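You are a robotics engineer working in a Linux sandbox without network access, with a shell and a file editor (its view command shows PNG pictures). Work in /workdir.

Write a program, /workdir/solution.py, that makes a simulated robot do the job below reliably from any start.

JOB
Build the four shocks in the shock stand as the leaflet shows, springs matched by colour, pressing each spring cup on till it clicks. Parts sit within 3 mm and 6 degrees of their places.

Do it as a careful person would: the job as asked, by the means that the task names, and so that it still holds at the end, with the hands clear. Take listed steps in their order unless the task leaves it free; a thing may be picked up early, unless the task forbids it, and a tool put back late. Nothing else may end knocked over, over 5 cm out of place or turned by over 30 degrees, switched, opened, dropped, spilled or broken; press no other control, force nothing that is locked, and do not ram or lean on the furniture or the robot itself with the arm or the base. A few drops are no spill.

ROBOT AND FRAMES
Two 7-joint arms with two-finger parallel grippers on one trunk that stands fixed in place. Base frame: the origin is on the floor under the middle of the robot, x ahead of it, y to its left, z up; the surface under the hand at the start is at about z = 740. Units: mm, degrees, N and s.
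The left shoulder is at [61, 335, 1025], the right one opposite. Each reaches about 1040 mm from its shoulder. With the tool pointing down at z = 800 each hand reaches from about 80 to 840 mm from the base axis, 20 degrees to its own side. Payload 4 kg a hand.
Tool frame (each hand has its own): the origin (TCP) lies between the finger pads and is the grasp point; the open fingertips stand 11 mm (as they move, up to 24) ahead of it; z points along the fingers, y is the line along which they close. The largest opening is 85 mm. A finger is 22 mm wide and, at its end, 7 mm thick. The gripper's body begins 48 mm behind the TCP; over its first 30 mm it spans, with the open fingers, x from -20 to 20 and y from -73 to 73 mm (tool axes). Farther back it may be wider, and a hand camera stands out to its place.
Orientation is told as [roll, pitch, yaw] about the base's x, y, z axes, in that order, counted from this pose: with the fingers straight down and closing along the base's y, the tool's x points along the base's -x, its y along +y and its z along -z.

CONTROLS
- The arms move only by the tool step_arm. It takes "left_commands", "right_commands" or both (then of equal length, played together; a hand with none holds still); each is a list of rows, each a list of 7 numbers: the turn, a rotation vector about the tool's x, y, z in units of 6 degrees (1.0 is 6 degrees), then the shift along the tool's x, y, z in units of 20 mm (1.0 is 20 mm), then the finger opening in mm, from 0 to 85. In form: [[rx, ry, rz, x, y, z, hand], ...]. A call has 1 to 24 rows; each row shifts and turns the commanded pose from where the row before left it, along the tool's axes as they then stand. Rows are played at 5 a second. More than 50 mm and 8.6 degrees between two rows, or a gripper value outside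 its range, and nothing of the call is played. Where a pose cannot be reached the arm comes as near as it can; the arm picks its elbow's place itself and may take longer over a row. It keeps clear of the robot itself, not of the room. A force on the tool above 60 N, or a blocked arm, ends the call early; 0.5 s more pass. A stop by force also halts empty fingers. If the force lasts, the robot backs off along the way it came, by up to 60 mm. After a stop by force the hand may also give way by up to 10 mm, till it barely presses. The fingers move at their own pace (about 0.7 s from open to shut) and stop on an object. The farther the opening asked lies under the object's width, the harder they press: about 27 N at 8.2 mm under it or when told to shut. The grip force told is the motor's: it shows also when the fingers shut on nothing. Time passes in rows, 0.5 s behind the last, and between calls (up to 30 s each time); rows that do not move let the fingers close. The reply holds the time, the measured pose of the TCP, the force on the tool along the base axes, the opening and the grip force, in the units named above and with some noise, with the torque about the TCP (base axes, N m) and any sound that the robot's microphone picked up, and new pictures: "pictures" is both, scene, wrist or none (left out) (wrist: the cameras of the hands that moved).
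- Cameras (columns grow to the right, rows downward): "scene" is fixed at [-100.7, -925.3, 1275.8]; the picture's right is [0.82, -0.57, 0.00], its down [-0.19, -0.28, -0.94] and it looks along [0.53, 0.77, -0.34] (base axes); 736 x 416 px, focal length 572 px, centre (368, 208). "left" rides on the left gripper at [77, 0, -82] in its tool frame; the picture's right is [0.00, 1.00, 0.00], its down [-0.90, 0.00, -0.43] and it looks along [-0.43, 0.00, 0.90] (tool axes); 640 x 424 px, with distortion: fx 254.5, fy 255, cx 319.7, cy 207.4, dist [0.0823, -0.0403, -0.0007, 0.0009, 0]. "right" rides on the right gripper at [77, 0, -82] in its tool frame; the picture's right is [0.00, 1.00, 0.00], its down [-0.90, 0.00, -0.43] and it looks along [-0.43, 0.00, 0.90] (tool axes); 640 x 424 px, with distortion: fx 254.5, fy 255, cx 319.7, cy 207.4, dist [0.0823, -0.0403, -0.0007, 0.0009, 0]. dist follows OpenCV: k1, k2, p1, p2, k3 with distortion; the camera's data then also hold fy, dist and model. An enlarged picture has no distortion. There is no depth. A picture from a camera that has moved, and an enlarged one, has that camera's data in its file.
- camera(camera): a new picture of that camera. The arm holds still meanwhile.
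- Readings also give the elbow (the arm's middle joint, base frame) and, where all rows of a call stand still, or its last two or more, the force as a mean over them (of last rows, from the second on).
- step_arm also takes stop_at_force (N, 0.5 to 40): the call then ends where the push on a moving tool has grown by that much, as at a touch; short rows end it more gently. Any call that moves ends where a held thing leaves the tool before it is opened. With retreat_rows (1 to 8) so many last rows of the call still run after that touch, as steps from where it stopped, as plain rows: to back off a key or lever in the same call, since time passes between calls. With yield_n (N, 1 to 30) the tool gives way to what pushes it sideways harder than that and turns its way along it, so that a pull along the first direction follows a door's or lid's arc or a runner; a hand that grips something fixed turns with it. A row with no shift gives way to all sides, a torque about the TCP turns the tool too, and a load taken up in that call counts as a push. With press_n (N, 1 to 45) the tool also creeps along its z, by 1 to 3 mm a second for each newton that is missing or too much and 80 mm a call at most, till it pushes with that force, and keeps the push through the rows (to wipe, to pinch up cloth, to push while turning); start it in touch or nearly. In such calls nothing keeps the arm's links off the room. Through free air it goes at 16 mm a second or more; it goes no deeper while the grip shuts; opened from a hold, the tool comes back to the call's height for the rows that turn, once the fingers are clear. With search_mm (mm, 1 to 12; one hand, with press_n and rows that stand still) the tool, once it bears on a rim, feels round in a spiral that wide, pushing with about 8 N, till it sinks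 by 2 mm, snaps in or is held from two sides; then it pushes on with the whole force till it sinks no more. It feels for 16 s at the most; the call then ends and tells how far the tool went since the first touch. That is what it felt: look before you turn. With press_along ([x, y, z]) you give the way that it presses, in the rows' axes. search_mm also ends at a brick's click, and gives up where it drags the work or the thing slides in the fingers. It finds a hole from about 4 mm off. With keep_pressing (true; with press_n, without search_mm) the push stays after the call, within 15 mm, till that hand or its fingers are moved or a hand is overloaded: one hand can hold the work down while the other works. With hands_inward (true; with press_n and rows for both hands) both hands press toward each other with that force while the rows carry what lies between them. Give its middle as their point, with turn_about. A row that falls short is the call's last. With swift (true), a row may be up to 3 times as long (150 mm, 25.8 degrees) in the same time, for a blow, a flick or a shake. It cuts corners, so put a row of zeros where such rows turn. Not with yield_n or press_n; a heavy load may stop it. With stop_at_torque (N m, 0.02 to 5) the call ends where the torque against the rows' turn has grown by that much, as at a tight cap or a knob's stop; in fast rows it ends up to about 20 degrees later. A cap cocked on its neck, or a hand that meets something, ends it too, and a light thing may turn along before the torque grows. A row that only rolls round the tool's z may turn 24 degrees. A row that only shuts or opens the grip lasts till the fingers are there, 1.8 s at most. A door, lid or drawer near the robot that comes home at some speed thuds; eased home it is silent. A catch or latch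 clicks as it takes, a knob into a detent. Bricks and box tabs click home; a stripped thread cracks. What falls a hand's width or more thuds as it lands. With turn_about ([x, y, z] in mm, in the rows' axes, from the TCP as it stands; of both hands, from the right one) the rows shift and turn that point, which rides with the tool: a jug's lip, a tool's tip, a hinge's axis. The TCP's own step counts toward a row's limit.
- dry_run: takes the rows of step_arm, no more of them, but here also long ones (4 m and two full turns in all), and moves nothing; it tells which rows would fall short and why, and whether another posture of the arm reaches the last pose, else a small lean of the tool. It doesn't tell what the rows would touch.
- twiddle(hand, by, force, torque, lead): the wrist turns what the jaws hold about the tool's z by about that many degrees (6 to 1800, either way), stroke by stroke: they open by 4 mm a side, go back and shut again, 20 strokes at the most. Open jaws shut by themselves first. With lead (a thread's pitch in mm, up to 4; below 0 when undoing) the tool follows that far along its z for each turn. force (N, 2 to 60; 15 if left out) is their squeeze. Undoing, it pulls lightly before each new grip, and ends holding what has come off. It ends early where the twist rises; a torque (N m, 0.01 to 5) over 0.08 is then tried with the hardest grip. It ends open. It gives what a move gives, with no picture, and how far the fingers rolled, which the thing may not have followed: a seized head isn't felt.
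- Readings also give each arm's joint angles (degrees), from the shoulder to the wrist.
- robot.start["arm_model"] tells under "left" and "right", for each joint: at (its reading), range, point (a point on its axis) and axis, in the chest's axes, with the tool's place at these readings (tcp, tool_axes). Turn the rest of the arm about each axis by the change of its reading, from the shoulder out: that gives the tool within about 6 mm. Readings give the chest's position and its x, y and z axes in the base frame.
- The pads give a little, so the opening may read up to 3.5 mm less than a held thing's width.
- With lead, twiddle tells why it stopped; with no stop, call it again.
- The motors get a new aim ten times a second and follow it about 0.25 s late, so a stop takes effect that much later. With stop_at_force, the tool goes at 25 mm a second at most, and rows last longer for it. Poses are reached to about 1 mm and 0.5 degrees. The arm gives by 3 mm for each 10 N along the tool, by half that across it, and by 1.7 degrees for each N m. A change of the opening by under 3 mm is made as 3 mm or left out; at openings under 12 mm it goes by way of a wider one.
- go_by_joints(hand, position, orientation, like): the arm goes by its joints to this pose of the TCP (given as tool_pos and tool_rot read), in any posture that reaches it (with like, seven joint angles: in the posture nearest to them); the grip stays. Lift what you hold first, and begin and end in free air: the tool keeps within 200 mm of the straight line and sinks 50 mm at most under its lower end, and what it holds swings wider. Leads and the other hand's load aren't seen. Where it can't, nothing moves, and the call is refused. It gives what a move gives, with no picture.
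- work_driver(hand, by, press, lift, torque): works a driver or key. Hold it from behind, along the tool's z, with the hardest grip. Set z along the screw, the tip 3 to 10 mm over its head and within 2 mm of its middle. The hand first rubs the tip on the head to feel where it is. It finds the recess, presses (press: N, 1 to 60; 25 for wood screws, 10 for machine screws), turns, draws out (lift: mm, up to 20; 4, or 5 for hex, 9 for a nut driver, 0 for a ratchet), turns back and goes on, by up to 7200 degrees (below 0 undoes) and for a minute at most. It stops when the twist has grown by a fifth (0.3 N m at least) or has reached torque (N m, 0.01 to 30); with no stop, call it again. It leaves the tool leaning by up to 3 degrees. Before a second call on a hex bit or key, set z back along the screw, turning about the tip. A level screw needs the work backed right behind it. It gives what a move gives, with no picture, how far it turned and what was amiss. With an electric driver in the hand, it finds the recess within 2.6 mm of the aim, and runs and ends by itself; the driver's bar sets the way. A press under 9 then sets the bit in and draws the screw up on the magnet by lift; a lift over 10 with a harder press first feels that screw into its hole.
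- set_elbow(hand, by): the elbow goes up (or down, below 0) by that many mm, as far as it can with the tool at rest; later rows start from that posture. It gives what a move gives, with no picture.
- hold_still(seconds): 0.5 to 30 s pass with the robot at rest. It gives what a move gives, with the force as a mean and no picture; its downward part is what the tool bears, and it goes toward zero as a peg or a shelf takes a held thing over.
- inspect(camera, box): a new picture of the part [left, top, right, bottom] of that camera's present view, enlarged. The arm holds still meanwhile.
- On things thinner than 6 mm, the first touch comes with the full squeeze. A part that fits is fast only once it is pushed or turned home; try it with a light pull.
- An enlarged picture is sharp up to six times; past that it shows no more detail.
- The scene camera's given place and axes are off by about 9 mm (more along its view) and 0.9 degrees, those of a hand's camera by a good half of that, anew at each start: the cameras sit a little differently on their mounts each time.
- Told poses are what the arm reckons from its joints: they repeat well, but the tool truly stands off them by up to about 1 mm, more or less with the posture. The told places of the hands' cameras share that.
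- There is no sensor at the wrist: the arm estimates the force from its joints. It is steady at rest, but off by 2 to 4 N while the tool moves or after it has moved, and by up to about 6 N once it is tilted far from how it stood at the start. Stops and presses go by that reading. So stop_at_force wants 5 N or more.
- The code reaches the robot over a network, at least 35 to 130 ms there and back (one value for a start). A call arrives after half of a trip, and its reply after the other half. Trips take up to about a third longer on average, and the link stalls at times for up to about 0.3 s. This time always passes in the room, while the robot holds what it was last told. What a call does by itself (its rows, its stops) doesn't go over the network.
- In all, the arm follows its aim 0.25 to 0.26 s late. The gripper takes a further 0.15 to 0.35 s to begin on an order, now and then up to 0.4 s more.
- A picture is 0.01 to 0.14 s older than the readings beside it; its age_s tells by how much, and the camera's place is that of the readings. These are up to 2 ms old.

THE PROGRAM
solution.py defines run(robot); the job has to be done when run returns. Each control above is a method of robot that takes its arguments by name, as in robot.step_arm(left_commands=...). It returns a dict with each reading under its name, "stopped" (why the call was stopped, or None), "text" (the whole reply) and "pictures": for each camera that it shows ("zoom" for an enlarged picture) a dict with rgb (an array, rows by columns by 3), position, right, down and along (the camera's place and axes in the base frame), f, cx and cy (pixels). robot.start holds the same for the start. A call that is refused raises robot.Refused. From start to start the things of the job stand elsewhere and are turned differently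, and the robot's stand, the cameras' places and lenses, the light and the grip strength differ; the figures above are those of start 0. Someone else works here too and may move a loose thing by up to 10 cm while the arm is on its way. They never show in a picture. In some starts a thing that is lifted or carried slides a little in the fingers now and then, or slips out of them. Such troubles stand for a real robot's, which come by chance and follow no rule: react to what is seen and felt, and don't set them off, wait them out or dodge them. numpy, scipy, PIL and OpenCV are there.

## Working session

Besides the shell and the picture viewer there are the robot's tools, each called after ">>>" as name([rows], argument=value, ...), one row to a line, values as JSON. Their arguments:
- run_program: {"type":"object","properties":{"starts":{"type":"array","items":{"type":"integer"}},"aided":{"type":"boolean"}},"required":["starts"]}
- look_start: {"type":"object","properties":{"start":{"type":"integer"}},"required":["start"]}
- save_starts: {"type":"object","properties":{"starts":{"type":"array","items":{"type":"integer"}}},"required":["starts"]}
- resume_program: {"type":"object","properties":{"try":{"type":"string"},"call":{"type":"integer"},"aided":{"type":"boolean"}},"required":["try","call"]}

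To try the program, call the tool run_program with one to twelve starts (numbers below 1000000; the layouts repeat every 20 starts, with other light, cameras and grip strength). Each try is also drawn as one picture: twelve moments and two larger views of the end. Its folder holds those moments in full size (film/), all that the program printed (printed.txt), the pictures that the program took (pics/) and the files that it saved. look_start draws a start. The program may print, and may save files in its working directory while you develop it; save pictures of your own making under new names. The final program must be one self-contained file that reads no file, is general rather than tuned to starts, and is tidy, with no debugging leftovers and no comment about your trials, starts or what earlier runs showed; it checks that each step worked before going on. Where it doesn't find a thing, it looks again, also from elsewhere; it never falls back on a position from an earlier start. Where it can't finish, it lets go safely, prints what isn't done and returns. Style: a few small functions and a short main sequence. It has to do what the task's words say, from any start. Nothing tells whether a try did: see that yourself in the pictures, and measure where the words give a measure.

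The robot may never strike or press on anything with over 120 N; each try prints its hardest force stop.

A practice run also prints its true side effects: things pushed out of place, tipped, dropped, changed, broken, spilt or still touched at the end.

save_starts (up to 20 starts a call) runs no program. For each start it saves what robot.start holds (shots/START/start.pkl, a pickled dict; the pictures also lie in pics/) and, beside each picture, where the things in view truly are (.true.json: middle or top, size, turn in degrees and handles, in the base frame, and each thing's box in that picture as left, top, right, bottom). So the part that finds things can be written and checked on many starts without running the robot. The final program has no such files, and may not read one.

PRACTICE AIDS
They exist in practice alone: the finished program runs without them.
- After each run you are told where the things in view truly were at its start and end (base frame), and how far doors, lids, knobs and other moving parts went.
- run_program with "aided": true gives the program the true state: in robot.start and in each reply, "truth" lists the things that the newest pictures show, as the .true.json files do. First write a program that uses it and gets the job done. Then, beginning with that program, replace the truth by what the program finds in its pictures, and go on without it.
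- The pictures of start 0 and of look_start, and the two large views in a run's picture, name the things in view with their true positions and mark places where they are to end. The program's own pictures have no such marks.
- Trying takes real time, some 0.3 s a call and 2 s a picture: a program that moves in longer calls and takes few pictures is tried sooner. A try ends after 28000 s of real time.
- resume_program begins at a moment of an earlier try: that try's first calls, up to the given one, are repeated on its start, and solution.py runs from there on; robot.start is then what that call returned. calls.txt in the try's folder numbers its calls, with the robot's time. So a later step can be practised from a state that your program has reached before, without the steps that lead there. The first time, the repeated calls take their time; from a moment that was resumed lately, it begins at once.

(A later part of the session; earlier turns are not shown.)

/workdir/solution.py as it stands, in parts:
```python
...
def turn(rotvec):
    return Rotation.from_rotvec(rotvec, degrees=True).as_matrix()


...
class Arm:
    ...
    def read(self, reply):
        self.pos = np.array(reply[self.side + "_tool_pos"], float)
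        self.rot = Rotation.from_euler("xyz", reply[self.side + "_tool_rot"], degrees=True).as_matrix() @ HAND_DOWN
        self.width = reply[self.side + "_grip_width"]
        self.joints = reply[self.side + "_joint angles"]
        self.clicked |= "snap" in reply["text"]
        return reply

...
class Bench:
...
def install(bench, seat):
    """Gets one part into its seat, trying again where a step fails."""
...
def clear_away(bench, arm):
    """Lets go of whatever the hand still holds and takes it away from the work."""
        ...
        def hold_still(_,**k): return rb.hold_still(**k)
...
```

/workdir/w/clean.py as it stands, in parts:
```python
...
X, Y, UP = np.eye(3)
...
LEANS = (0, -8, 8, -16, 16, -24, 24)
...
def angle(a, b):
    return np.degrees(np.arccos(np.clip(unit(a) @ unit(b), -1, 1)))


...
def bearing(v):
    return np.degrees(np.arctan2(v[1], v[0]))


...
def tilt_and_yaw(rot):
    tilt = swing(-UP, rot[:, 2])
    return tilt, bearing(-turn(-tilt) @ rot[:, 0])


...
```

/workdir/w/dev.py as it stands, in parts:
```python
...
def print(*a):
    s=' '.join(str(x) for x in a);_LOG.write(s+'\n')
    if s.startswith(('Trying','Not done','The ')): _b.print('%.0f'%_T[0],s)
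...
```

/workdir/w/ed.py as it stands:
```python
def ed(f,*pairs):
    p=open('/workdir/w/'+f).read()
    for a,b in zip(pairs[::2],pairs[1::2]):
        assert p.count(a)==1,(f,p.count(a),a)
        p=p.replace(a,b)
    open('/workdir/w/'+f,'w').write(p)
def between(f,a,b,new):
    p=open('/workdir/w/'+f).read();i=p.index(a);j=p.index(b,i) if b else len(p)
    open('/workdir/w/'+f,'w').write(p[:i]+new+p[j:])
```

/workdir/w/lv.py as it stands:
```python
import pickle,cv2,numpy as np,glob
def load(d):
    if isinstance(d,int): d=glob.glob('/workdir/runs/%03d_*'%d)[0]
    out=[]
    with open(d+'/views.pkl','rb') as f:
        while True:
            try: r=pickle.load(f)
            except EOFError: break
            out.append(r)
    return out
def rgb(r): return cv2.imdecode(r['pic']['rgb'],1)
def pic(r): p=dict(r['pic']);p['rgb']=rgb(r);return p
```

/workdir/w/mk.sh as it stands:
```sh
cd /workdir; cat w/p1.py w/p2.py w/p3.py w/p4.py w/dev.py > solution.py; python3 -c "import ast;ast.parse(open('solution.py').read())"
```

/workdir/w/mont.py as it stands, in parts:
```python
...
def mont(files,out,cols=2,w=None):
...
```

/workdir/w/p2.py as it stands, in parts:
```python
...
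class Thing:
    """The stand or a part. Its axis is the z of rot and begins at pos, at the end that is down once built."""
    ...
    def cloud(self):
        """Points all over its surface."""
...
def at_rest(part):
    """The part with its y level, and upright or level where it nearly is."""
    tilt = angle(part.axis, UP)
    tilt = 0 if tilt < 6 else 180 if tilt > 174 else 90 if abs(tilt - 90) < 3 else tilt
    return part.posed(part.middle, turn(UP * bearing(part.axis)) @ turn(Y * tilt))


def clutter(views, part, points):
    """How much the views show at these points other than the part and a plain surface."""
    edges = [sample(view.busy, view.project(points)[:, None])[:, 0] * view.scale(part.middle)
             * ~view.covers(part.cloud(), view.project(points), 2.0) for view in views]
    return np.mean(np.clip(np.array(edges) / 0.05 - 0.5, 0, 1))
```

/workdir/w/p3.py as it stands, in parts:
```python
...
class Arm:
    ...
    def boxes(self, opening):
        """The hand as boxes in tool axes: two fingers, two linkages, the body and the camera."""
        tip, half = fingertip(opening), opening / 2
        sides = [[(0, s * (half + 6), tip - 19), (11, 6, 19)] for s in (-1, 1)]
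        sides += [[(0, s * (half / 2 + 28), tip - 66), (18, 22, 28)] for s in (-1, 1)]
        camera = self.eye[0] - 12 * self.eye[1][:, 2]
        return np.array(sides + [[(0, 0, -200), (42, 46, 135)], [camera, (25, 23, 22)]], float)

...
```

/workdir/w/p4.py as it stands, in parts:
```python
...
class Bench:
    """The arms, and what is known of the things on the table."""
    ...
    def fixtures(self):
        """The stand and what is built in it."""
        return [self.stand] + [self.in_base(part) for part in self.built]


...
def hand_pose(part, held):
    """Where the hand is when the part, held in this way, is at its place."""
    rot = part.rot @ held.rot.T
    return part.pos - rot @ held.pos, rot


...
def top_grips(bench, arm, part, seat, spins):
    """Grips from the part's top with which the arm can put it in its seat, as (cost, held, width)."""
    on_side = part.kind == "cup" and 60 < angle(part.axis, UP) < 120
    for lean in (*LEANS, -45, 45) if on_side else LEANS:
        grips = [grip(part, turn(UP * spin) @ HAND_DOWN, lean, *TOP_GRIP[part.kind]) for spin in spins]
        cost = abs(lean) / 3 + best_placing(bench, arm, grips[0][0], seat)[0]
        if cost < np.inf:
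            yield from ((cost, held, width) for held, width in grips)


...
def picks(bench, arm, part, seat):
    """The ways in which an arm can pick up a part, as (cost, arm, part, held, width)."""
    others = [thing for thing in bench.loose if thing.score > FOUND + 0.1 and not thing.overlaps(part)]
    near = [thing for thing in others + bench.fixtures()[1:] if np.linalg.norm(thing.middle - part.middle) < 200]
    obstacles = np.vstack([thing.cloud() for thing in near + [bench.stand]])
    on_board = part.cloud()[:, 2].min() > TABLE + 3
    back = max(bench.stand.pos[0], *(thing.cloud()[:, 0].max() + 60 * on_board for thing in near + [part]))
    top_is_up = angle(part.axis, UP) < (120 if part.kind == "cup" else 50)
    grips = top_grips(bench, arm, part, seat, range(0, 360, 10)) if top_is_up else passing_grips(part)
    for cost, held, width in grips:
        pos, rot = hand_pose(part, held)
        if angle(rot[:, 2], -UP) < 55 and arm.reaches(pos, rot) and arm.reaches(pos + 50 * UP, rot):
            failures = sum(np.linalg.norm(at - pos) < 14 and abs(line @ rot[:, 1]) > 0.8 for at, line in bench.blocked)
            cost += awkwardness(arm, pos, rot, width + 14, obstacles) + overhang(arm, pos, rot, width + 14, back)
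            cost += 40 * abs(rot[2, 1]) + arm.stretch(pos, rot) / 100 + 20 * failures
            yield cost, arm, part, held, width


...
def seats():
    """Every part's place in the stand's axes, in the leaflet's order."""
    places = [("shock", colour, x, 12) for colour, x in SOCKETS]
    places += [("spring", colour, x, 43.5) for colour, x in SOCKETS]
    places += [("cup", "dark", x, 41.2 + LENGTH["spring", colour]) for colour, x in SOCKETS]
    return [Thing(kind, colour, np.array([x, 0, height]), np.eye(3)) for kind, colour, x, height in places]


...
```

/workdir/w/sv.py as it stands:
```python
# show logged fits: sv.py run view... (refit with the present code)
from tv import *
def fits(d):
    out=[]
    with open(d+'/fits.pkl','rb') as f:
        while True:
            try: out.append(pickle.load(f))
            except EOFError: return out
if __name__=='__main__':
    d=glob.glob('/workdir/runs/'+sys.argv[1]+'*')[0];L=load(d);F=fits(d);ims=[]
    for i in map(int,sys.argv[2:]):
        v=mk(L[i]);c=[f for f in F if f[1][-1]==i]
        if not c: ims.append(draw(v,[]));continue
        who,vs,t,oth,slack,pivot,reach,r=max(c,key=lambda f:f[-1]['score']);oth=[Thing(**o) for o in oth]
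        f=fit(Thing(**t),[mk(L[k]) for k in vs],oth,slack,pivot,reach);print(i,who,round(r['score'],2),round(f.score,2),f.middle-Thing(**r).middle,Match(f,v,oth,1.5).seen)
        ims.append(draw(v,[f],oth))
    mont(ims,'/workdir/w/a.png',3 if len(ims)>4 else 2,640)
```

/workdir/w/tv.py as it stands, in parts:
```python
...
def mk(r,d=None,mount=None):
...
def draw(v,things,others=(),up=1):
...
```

```bash
cd /workdir/w; cat > t15.py <<'E'
from tv import *
d='/workdir/runs/025_start222';L=load(d)
class R: start=pickle.load(open('/workdir/shots/2/start.pkl','rb'))
B=Bench(R)
from sv import fits
F=fits(d)
st=[f for f in F if f[0]=='renew_stand' and f[1][-1]==111][0][-1];B.stand=Thing(**st)
B.built=seats()[:11]
part=at_rest(Thing(**[f for f in F if f[0]=='pick' and f[1][-1]==116][0][2]))
views=[mk(L[114]),mk(L[115])]
seat=seats()[11]
def room(arm,pos,rot,op,pts):
    b=arm.boxes(op);o=abs(((pts-pos)@rot)[:,None]-b[:,0])-b[:,1];r=(np.linalg.norm(o.clip(0),axis=2)+o.max(2).clip(None,0));return r.min(),r.min(0).argmin()
obs=np.vstack([t.cloud() for t in B.fixtures()])
O=sorted([o for a in B.arms for o in picks(B,a,part,seat)],key=lambda o:o[0])
for c,a,p,h,w in O[:45]:
    pos,rot=hand_pose(p,h)
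    sides = np.outer((-1, 1), w / 2 + np.arange(4, 19, 3)).flat
    uf = np.array(list(product(range(-12, 13, 3), sides, (12, 19)))) @ rot.T + pos
    print('%.1f'%c,a.side,'yaw %.0f lean %.0f'%(tilt_and_yaw(rot)[1],angle(rot[:,2],-UP)),np.round(h.axis*100),'room %.1f box %d'%room(a,pos,rot,w+14,obs),'clut %.1f'%(15*clutter(views,p,uf)),'lvl %.1f'%(40*abs(rot[2,1])))
print(B.stand.pos,bearing(B.stand.rot[:,0]))
mont([draw(v,[part],B.fixtures()) for v in views]+[draw(mk(L[116]),[part]),draw(mk(L[222]),[part])],'/workdir/w/a.png',2,640)
E
python3 t15.py
```

```text
68.0 left yaw 117 lean 15 [-41.   0. -91.] room -2.7 box 4 clut 4.4 lvl 9.9
69.3 right yaw 117 lean 15 [-41.   0. -91.] room -2.7 box 4 clut 4.4 lvl 9.9
69.4 left yaw 126 lean 19 [-41.   0. -91.] room -0.8 box 4 clut 4.1 lvl 12.8
69.8 right yaw 126 lean 19 [-41.   0. -91.] room -0.8 box 4 clut 4.1 lvl 12.8
70.5 left yaw 108 lean 11 [-41.   0. -91.] room -4.7 box 4 clut 4.8 lvl 6.8
71.6 left yaw 99 lean 7 [-41.   0. -91.] room -6.4 box 4 clut 4.7 lvl 3.5
71.9 right yaw 108 lean 11 [-41.   0. -91.] room -4.7 box 4 clut 4.8 lvl 6.8
73.2 right yaw 99 lean 7 [-41.   0. -91.] room -6.4 box 4 clut 4.7 lvl 3.5
73.7 left yaw 90 lean 6 [-41.   0. -91.] room -8.2 box 4 clut 5.2 lvl 0.0
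75.5 right yaw 90 lean 6 [-41.   0. -91.] room -8.2 box 4 clut 5.2 lvl 0.0
85.9 left yaw 81 lean 7 [-41.   0. -91.] room -10.2 box 4 clut 4.8 lvl 3.5
88.0 right yaw 81 lean 7 [-41.   0. -91.] room -10.2 box 4 clut 4.8 lvl 3.5
92.3 left yaw 135 lean 23 [-41.   0. -91.] room -0.4 box 4 clut 4.0 lvl 15.2
92.7 right yaw 135 lean 23 [-41.   0. -91.] room -0.4 box 4 clut 4.0 lvl 15.2
95.7 left yaw 72 lean 11 [-41.   0. -91.] room -11.7 box 4 clut 4.4 lvl 6.8
98.1 right yaw 72 lean 11 [-41.   0. -91.] room -11.7 box 4 clut 4.4 lvl 6.8
103.6 left yaw 63 lean 15 [-41.   0. -91.] room -12.9 box 4 clut 3.5 lvl 9.9
106.4 right yaw 63 lean 15 [-41.   0. -91.] room -12.9 box 4 clut 3.5 lvl 9.9
113.0 left yaw 145 lean 27 [-41.   0. -91.] room 0.1 box 4 clut 4.3 lvl 17.2
113.4 right yaw 145 lean 27 [-41.   0. -91.] room 0.1 box 4 clut 4.3 lvl 17.2
115.3 right yaw -126 lean 19 [ 41.   0. -91.] room -14.4 box 4 clut 2.9 lvl 12.8
115.7 left yaw 54 lean 19 [-41.   0. -91.] room -14.4 box 4 clut 2.9 lvl 12.8
117.0 left yaw -126 lean 19 [ 41.   0. -91.] room -14.4 box 4 clut 2.9 lvl 12.8
123.5 right yaw -117 lean 15 [ 41.   0. -91.] room -16.0 box 5 clut 3.5 lvl 9.9
130.0 left yaw 154 lean 30 [-41.   0. -91.] room 0.4 box 4 clut 4.9 lvl 18.7
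130.4 right yaw 154 lean 30 [-41.   0. -91.] room 0.4 box 4 clut 4.9 lvl 18.7
137.9 left yaw -117 lean 15 [ 41.   0. -91.] room -17.7 box 5 clut 3.5 lvl 9.9
139.8 right yaw -135 lean 23 [ 41.   0. -91.] room -15.9 box 4 clut 3.1 lvl 15.2
140.0 left yaw 45 lean 23 [-41.   0. -91.] room -15.9 box 4 clut 3.1 lvl 15.2
141.0 left yaw -135 lean 23 [ 41.   0. -91.] room -15.9 box 4 clut 3.1 lvl 15.2
142.6 right yaw -45 lean 23 [ 41.   0. -91.] room -13.7 box 5 clut 4.0 lvl 15.2
142.8 right yaw -34 lean 25 [ 28.   0. -96.] room -12.7 box 4 clut 4.4 lvl 17.2
142.9 right yaw -35 lean 27 [ 41.   0. -91.] room -11.1 box 5 clut 4.3 lvl 17.2
144.3 left yaw 164 lean 34 [-41.   0. -91.] room 0.2 box 4 clut 5.3 lvl 19.6
144.8 right yaw 164 lean 34 [-41.   0. -91.] room 0.2 box 4 clut 5.3 lvl 19.6
148.0 right yaw -43 lean 23 [ 28.   0. -96.] room -14.3 box 4 clut 4.1 lvl 15.2
148.5 left yaw 127 lean 20 [-28.   0. -96.] room -15.8 box 4 clut 4.4 lvl 12.8
148.9 right yaw -108 lean 11 [ 41.   0. -91.] room -19.5 box 5 clut 4.4 lvl 6.8
149.0 left yaw 118 lean 18 [-28.   0. -96.] room -17.6 box 4 clut 4.5 lvl 9.9
149.2 right yaw -53 lean 20 [ 28.   0. -96.] room -15.8 box 4 clut 4.4 lvl 12.8
149.5 right yaw -62 lean 18 [ 28.   0. -96.] room -17.6 box 4 clut 4.5 lvl 9.9
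149.6 right yaw -24 lean 28 [ 28.   0. -96.] room -11.7 box 4 clut 5.1 lvl 18.7
150.0 right yaw 127 lean 20 [-28.   0. -96.] room -15.8 box 4 clut 4.4 lvl 12.8
150.7 right yaw 118 lean 18 [-28.   0. -96.] room -17.6 box 4 clut 4.5 lvl 9.9
151.9 right yaw -90 lean 6 [ 41.   0. -91.] room -20.2 box 5 clut 5.2 lvl 0.0
[492.5  53.5 740. ] -101.23847984241999
```

```bash
cd /workdir/w; python3 - <<'E'
from ed import *
ed('p4.py','''    on_side = part.kind == "cup" and 60 < angle(part.axis, UP) < 120
    for lean in (*LEANS, -45, 45) if on_side else LEANS:''','''    tipped = part.kind == "cup" and angle(part.axis, UP) > 25
    for lean in (*LEANS, -45, 45) if tipped else LEANS:''','+ 20 * failures\n','+ 20 * failures ** 2\n')
E
python3 t15.py | head -12
```

```text
35.0 left yaw 82 lean 16 [-71.   0. -71.] room 28.0 box 4 clut 5.1 lvl 3.5
36.9 left yaw 90 lean 15 [-71.   0. -71.] room 30.0 box 4 clut 5.4 lvl 0.0
37.0 right yaw 82 lean 16 [-71.   0. -71.] room 28.0 box 4 clut 5.1 lvl 3.5
38.7 right yaw 90 lean 15 [-71.   0. -71.] room 30.0 box 4 clut 5.4 lvl 0.0
45.1 left yaw 98 lean 16 [-71.   0. -71.] room 31.5 box 4 clut 5.0 lvl 3.5
45.5 left yaw 74 lean 19 [-71.   0. -71.] room 26.1 box 4 clut 4.8 lvl 6.8
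46.9 right yaw 98 lean 16 [-71.   0. -71.] room 31.5 box 4 clut 5.0 lvl 3.5
47.7 right yaw 74 lean 19 [-71.   0. -71.] room 26.1 box 4 clut 4.8 lvl 6.8
61.5 left yaw 66 lean 23 [-71.   0. -71.] room 23.3 box 1 clut 3.3 lvl 9.9
62.4 left yaw 106 lean 19 [-71.   0. -71.] room 32.9 box 4 clut 4.9 lvl 6.8
64.1 right yaw 66 lean 23 [-71.   0. -71.] room 23.3 box 1 clut 3.3 lvl 9.9
64.2 right yaw 106 lean 19 [-71.   0. -71.] room 32.9 box 4 clut 4.9 lvl 6.8
```

View /workdir/w/a.png

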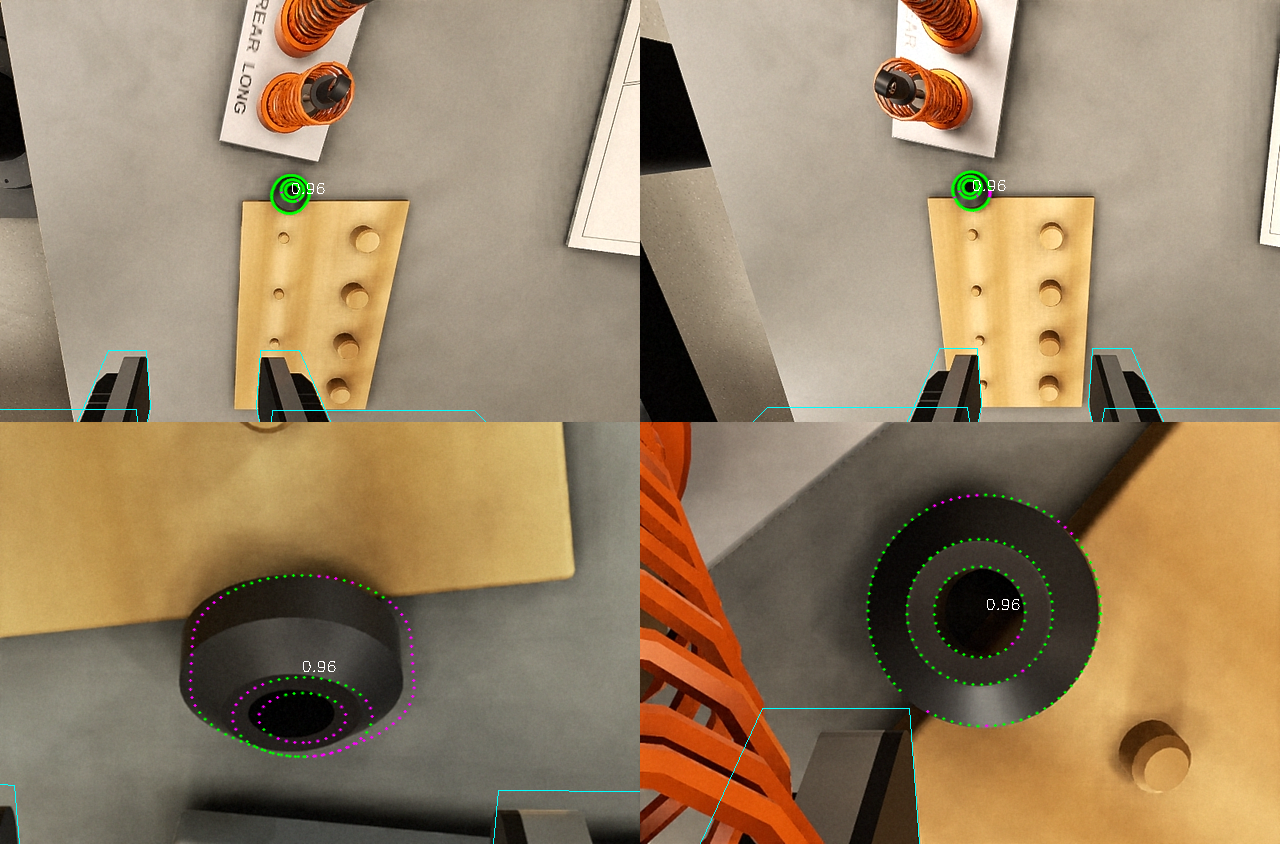

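```bash
cd /workdir/w; cat hometest.py; grep -n "CAL" ../runs/025_start222/log.txt; awk '$0 ~ /110[0-3]\./' ../runs/025_start222/calls.txt | head -8; head -3 ../runs/025_start222/calls.txt
```

```text
def run(robot):
    st=dict(robot.hold_still(seconds=.5));st['pictures']={s:robot.camera(camera=s)['pictures'][s] for s in('left','right')}
    st['arm_model']={s:{'point':[None,[61,y,0]]} for s,y in(('left',335),('right',-335))};st['chest position']=[0,0,1024.7]
    class R:
        start=st
        def __getattr__(s,n): return getattr(robot,n)
    b=Bench(R());arm=b.busy=b.right;arm.opening=39.
    x,y,yaw,k,mount=CASES[0 if arm.pos[1]<-10 else 1]
    b.stand=Thing('stand','both',np.array([x,y,740.]),turn(UP*yaw));arm.mount=np.array(mount);b.built=seats()[:k]
    _b.print('home',is_home(b,arm,seats()[k]));_b.print(open('log.txt').read())
CASES=[(501.1,19.4,44.8,8,[0.8,-7.3,5.7,0.3,0.1,-0.3]),(381.1,-5.6,17.3,11,[-3.7,0.2,0.8,-0.3,0.1,-0.2])]
9:CAL left [ 1.7 -3.7 -2.1  0.  -0.1 -0.4]  yaw -101.3 v6
24:CAL right [-1.4  4.1 -2.9  0.4 -0.3 -0. ]  yaw -101.3 v14
570 1100.7 s step_arm
571 1101.4 s step_arm
572 1103.0 s step_arm
1 2.8 s step_arm
2 5.7 s step_arm
3 8.8 s step_arm
```

```bash
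cd /workdir/w; cat > resumetest.py <<'E'

def run(robot):
    st=dict(robot.hold_still(seconds=.5));st['pictures']={s:robot.camera(camera=s)['pictures'][s] for s in('left','right')}
    st['arm_model']={s:{'point':[None,[61,y,0]]} for s,y in(('left',335),('right',-335))};st['chest position']=[0,0,1024.7]
    class R:
        start=st
        def __getattr__(s,n): return getattr(robot,n)
    b=Bench(R());b.busy=b.right
    b.stand=Thing('stand','both',np.array([492.5,53.5,740.]),turn(UP*-101.24))
    b.left.mount=np.array([1.7,-3.7,-2.1,0,-.1,-.4]);b.right.mount=np.array([-1.4,4.1,-2.9,.4,-.3,0]);b.built=seats()[:11]
    b.loose=[Thing('cup','dark',np.array([496.7,-64.8,748]),np.eye(3),1)]
    install(b,seats()[11])
    for a in b.arms: clear_away(b,a)
    _b.print('\n'.join(l[:150] for l in open('log.txt').read().split('\n') if 'travel' not in l))
E
bash mk.sh; cat resumetest.py >> ../solution.py
```

```text
(no output)
```

>>> resume_program(try="025_start222", call=571)

```text
start 222: the program ran to its end; ended at 1191 s after 42 calls; force stops 0; side effects: none; picture: runs/026_start222/film.png
truly, at the start (base frame, mm): shock stand middle [493.0, 53.0, 757.0], turned -101.0 degrees; short shock absorber middle [522.0, 406.0, 764.0], turned 80.0 degrees; long shock absorber middle [523.0, 359.0, 764.0], turned 80.0 degrees; long shock absorber middle [515.0, 313.0, 764.0], turned 80.0 degrees; short shock absorber middle [498.0, 270.0, 764.0], turned 80.0 degrees; long coil spring middle [571.0, -103.0, 782.0], turned 70.0 degrees; short coil spring middle [550.0, -147.0, 773.0], turned -90.0 degrees; short coil spring middle [550.0, -193.0, 773.0], turned -90.0 degrees; long coil spring middle [550.0, -239.0, 782.0], turned -90.0 degrees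; spring cup middle [490.0, -101.0, 752.0], turned -90.0 degrees; spring cup middle [490.0, -147.0, 752.0], turned -90.0 degrees; spring cup middle [490.0, -193.0, 752.0], turned -90.0 degrees; spring cup middle [490.0, -239.0, 752.0], turned -90.0 degrees; peg board middle [520.0, -170.0, 751.0], turned -90.0 degrees; notched board middle [520.0, 336.0, 752.0], turned -100.0 degrees; leaflet middle [778.0, 112.0, 873.0], turned -82.0 degrees
truly, at the end (base frame, mm): shock stand middle [493.0, 53.0, 757.0], turned -101.0 degrees; short shock absorber middle [498.0, 74.0, 806.0], turned -102.0 degrees; long shock absorber middle [480.0, -12.0, 815.0], turned -117.0 degrees; long shock absorber middle [489.0, 31.0, 815.0], turned -96.0 degrees; short shock absorber middle [506.0, 118.0, 806.0], turned -101.0 degrees; long coil spring middle [480.0, -12.0, 820.0], turned 83.0 degrees; short coil spring middle [506.0, 117.0, 811.0], turned -62.0 degrees; short coil spring middle [498.0, 74.0, 811.0], turned -88.0 degrees; long coil spring middle [489.0, 30.0, 820.0], turned -60.0 degrees; spring cup middle [506.0, 118.0, 842.0], turned -138.0 degrees; spring cup middle [480.0, -12.0, 860.0], turned -103.0 degrees; spring cup middle [489.0, 31.0, 860.0], turned -19.0 degrees; spring cup middle [498.0, 74.0, 842.0], turned -91.0 degrees; notched board middle [520.0, 336.0, 752.0], turned -100.0 degrees; peg board middle [527.0, -174.0, 751.0], turned -91.0 degrees; sensor plug middle [634.0, 585.0, 746.0], turned 90.0 degrees
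re_held v4 cup dark 0.91 at [480.2 -11.7 907.3] ax [ -3 -11  99] moved [ 0.2 -0.5 -4.6] 9.6 
    fit measure_held v4 cup dark 0.85 at [480.2 -12.  907.1] ax [  0  -7 100] moved [ 0.4 -0.   3.4] 4.4 
    fit measure_held v4 cup dark 0.40 at [483.1 -12.7 905.3] ax [  3   3 100] moved [ 3.4 -0.1  3. ] 6.5 
    fit measure_held v4 cup dark 0.94 at [480.1 -11.9 907.3] ax [ -3  -9 100] moved [ 0.2 -0.5  2. ] 2.4 
    fit measure_held v4 cup dark 0.42 at [478.3 -12.6 899.3] ax [ 4 24 97] moved [-1.2  0.8 -1.6] 2.2 
    fit measure_held v4 cup dark 0.81 at [480.3 -11.5 907.3] ax [ -3 -12  99] moved [ 0.3 -0.2  0.4] 8.5 
    fit measure_held v4 cup dark 0.00 at [479.8 -11.9 913.7] ax [  0   0 100] moved [0. 0. 0.] 0.0 
    fit measure_held v4 cup dark 0.83 at [479.8 -14.2 906.9] ax [ 8 28 96] moved [ 0.1 -1.7 -5.4] 8.6 
    fit measure_held v4 cup dark 0.00 at [479.9 -11.5 915.3] ax [ -2 -13  99] moved [0. 0. 0.] 0.0 
    fit measure_held v4 cup dark 0.78 at [479.9 -14.2 906.9] ax [10 33 94] moved [ 0.4 -0.9 -4. ] 4.2 
    fit measure_held v4 cup dark 0.41 at [480. -11. 922.] ax [ -6 -30  95] moved [0.  0.3 5.1] 2.0 
    fit measure_held v4 cup dark 0.47 at [480.1 -12.2 898.9] ax [  2  -1 100] moved [ 0.3 -0.3  0.2] 1.2 
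    fit measure_held v4 cup dark 0.43 at [481.4 -12.2 899.1] ax [  3   3 100] moved [1.7 0.3 1.8] 6.4 
    fit measure_held v4 cup dark 0.45 at [480.1 -12.3 898.9] ax [ -1  -5 100] moved [ 0.2 -0.8 -1.4] 4.7 
    fit measure_held v4 cup dark 0.43 at [478.8 -14.2 898.7] ax [10 31 94] moved [-0.7 -0.8  2.7] 3.5 
    fit measure_held v4 cup dark 0.36 at [479.7 -11.5 903.7] ax [ -8 -32  94] moved [-0.2 -0.2  1.9] 3.4 
    fit measure_held v4 cup dark 0.12 at [476.9  -8.8 895.8] ax [ -3  -6 100] moved [-2.9  3.1  2. ] 4.2 
    fit measure_held v4 cup dark 0.17 at [477.1 -10.1 895.7] ax [  0   9 100] moved [-2.6  2.4  3.4] 3.4 
    fit measure_held v4 cup dark 0.32 at [476.   -8.9 897.2] ax [  0 -27  96] moved [-3.9  2.6  1.9] 8.3 
    fit measure_held v4 cup dark 0.18 at [478.3 -12.7 891.1] ax [ 8 26 96] moved [-1.2  0.6  0.1] 1.4 
    fit measure_held v4 cup dark 0.33 at [477.7  -9.7 896.7] ax [  0 -37  93] moved [-2.3  1.6 -0.1] 6.7 
    feel 1170.7 left goal [477.  -29.5 876.8] off [ 0.5 -1.2  2.8] F 5.6
    fit is_seated v5 cup dark 0.86 at [480.8 -10.3 860.6] ax [  1   2 100] moved [0.1 0.2 0.9] 1.1 
    feel 1178.8 left goal [480.7 -10.5 898.7] off [0.3 0.3 0.2] F 1.3
     ! 1184.9 left [481.  -11.2 893.8] F 0.4 w 11.5  snap
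DONE 1188.7 cup 66.0
```

```bash
cd /workdir/w; bash mk.sh; tail -3 ../solution.py | cut -c1-120
```

```text
_wrap('best_handover',lambda r,t,*a:print('  handover',_d(r[0]),'heldax',np.round(r[1].axis*100),'cpu %.1f'%t))
_wrap('close_on',lambda r,t,a,*x:print('  closed',_T[0],a.side,a.width,'F',a.push,'grip',a.reply[a.side+'_grasp_force'])
_wrap('install',lambda r,t,b,s:print('DONE',_T[0],s.kind,s.pos[0]))
```

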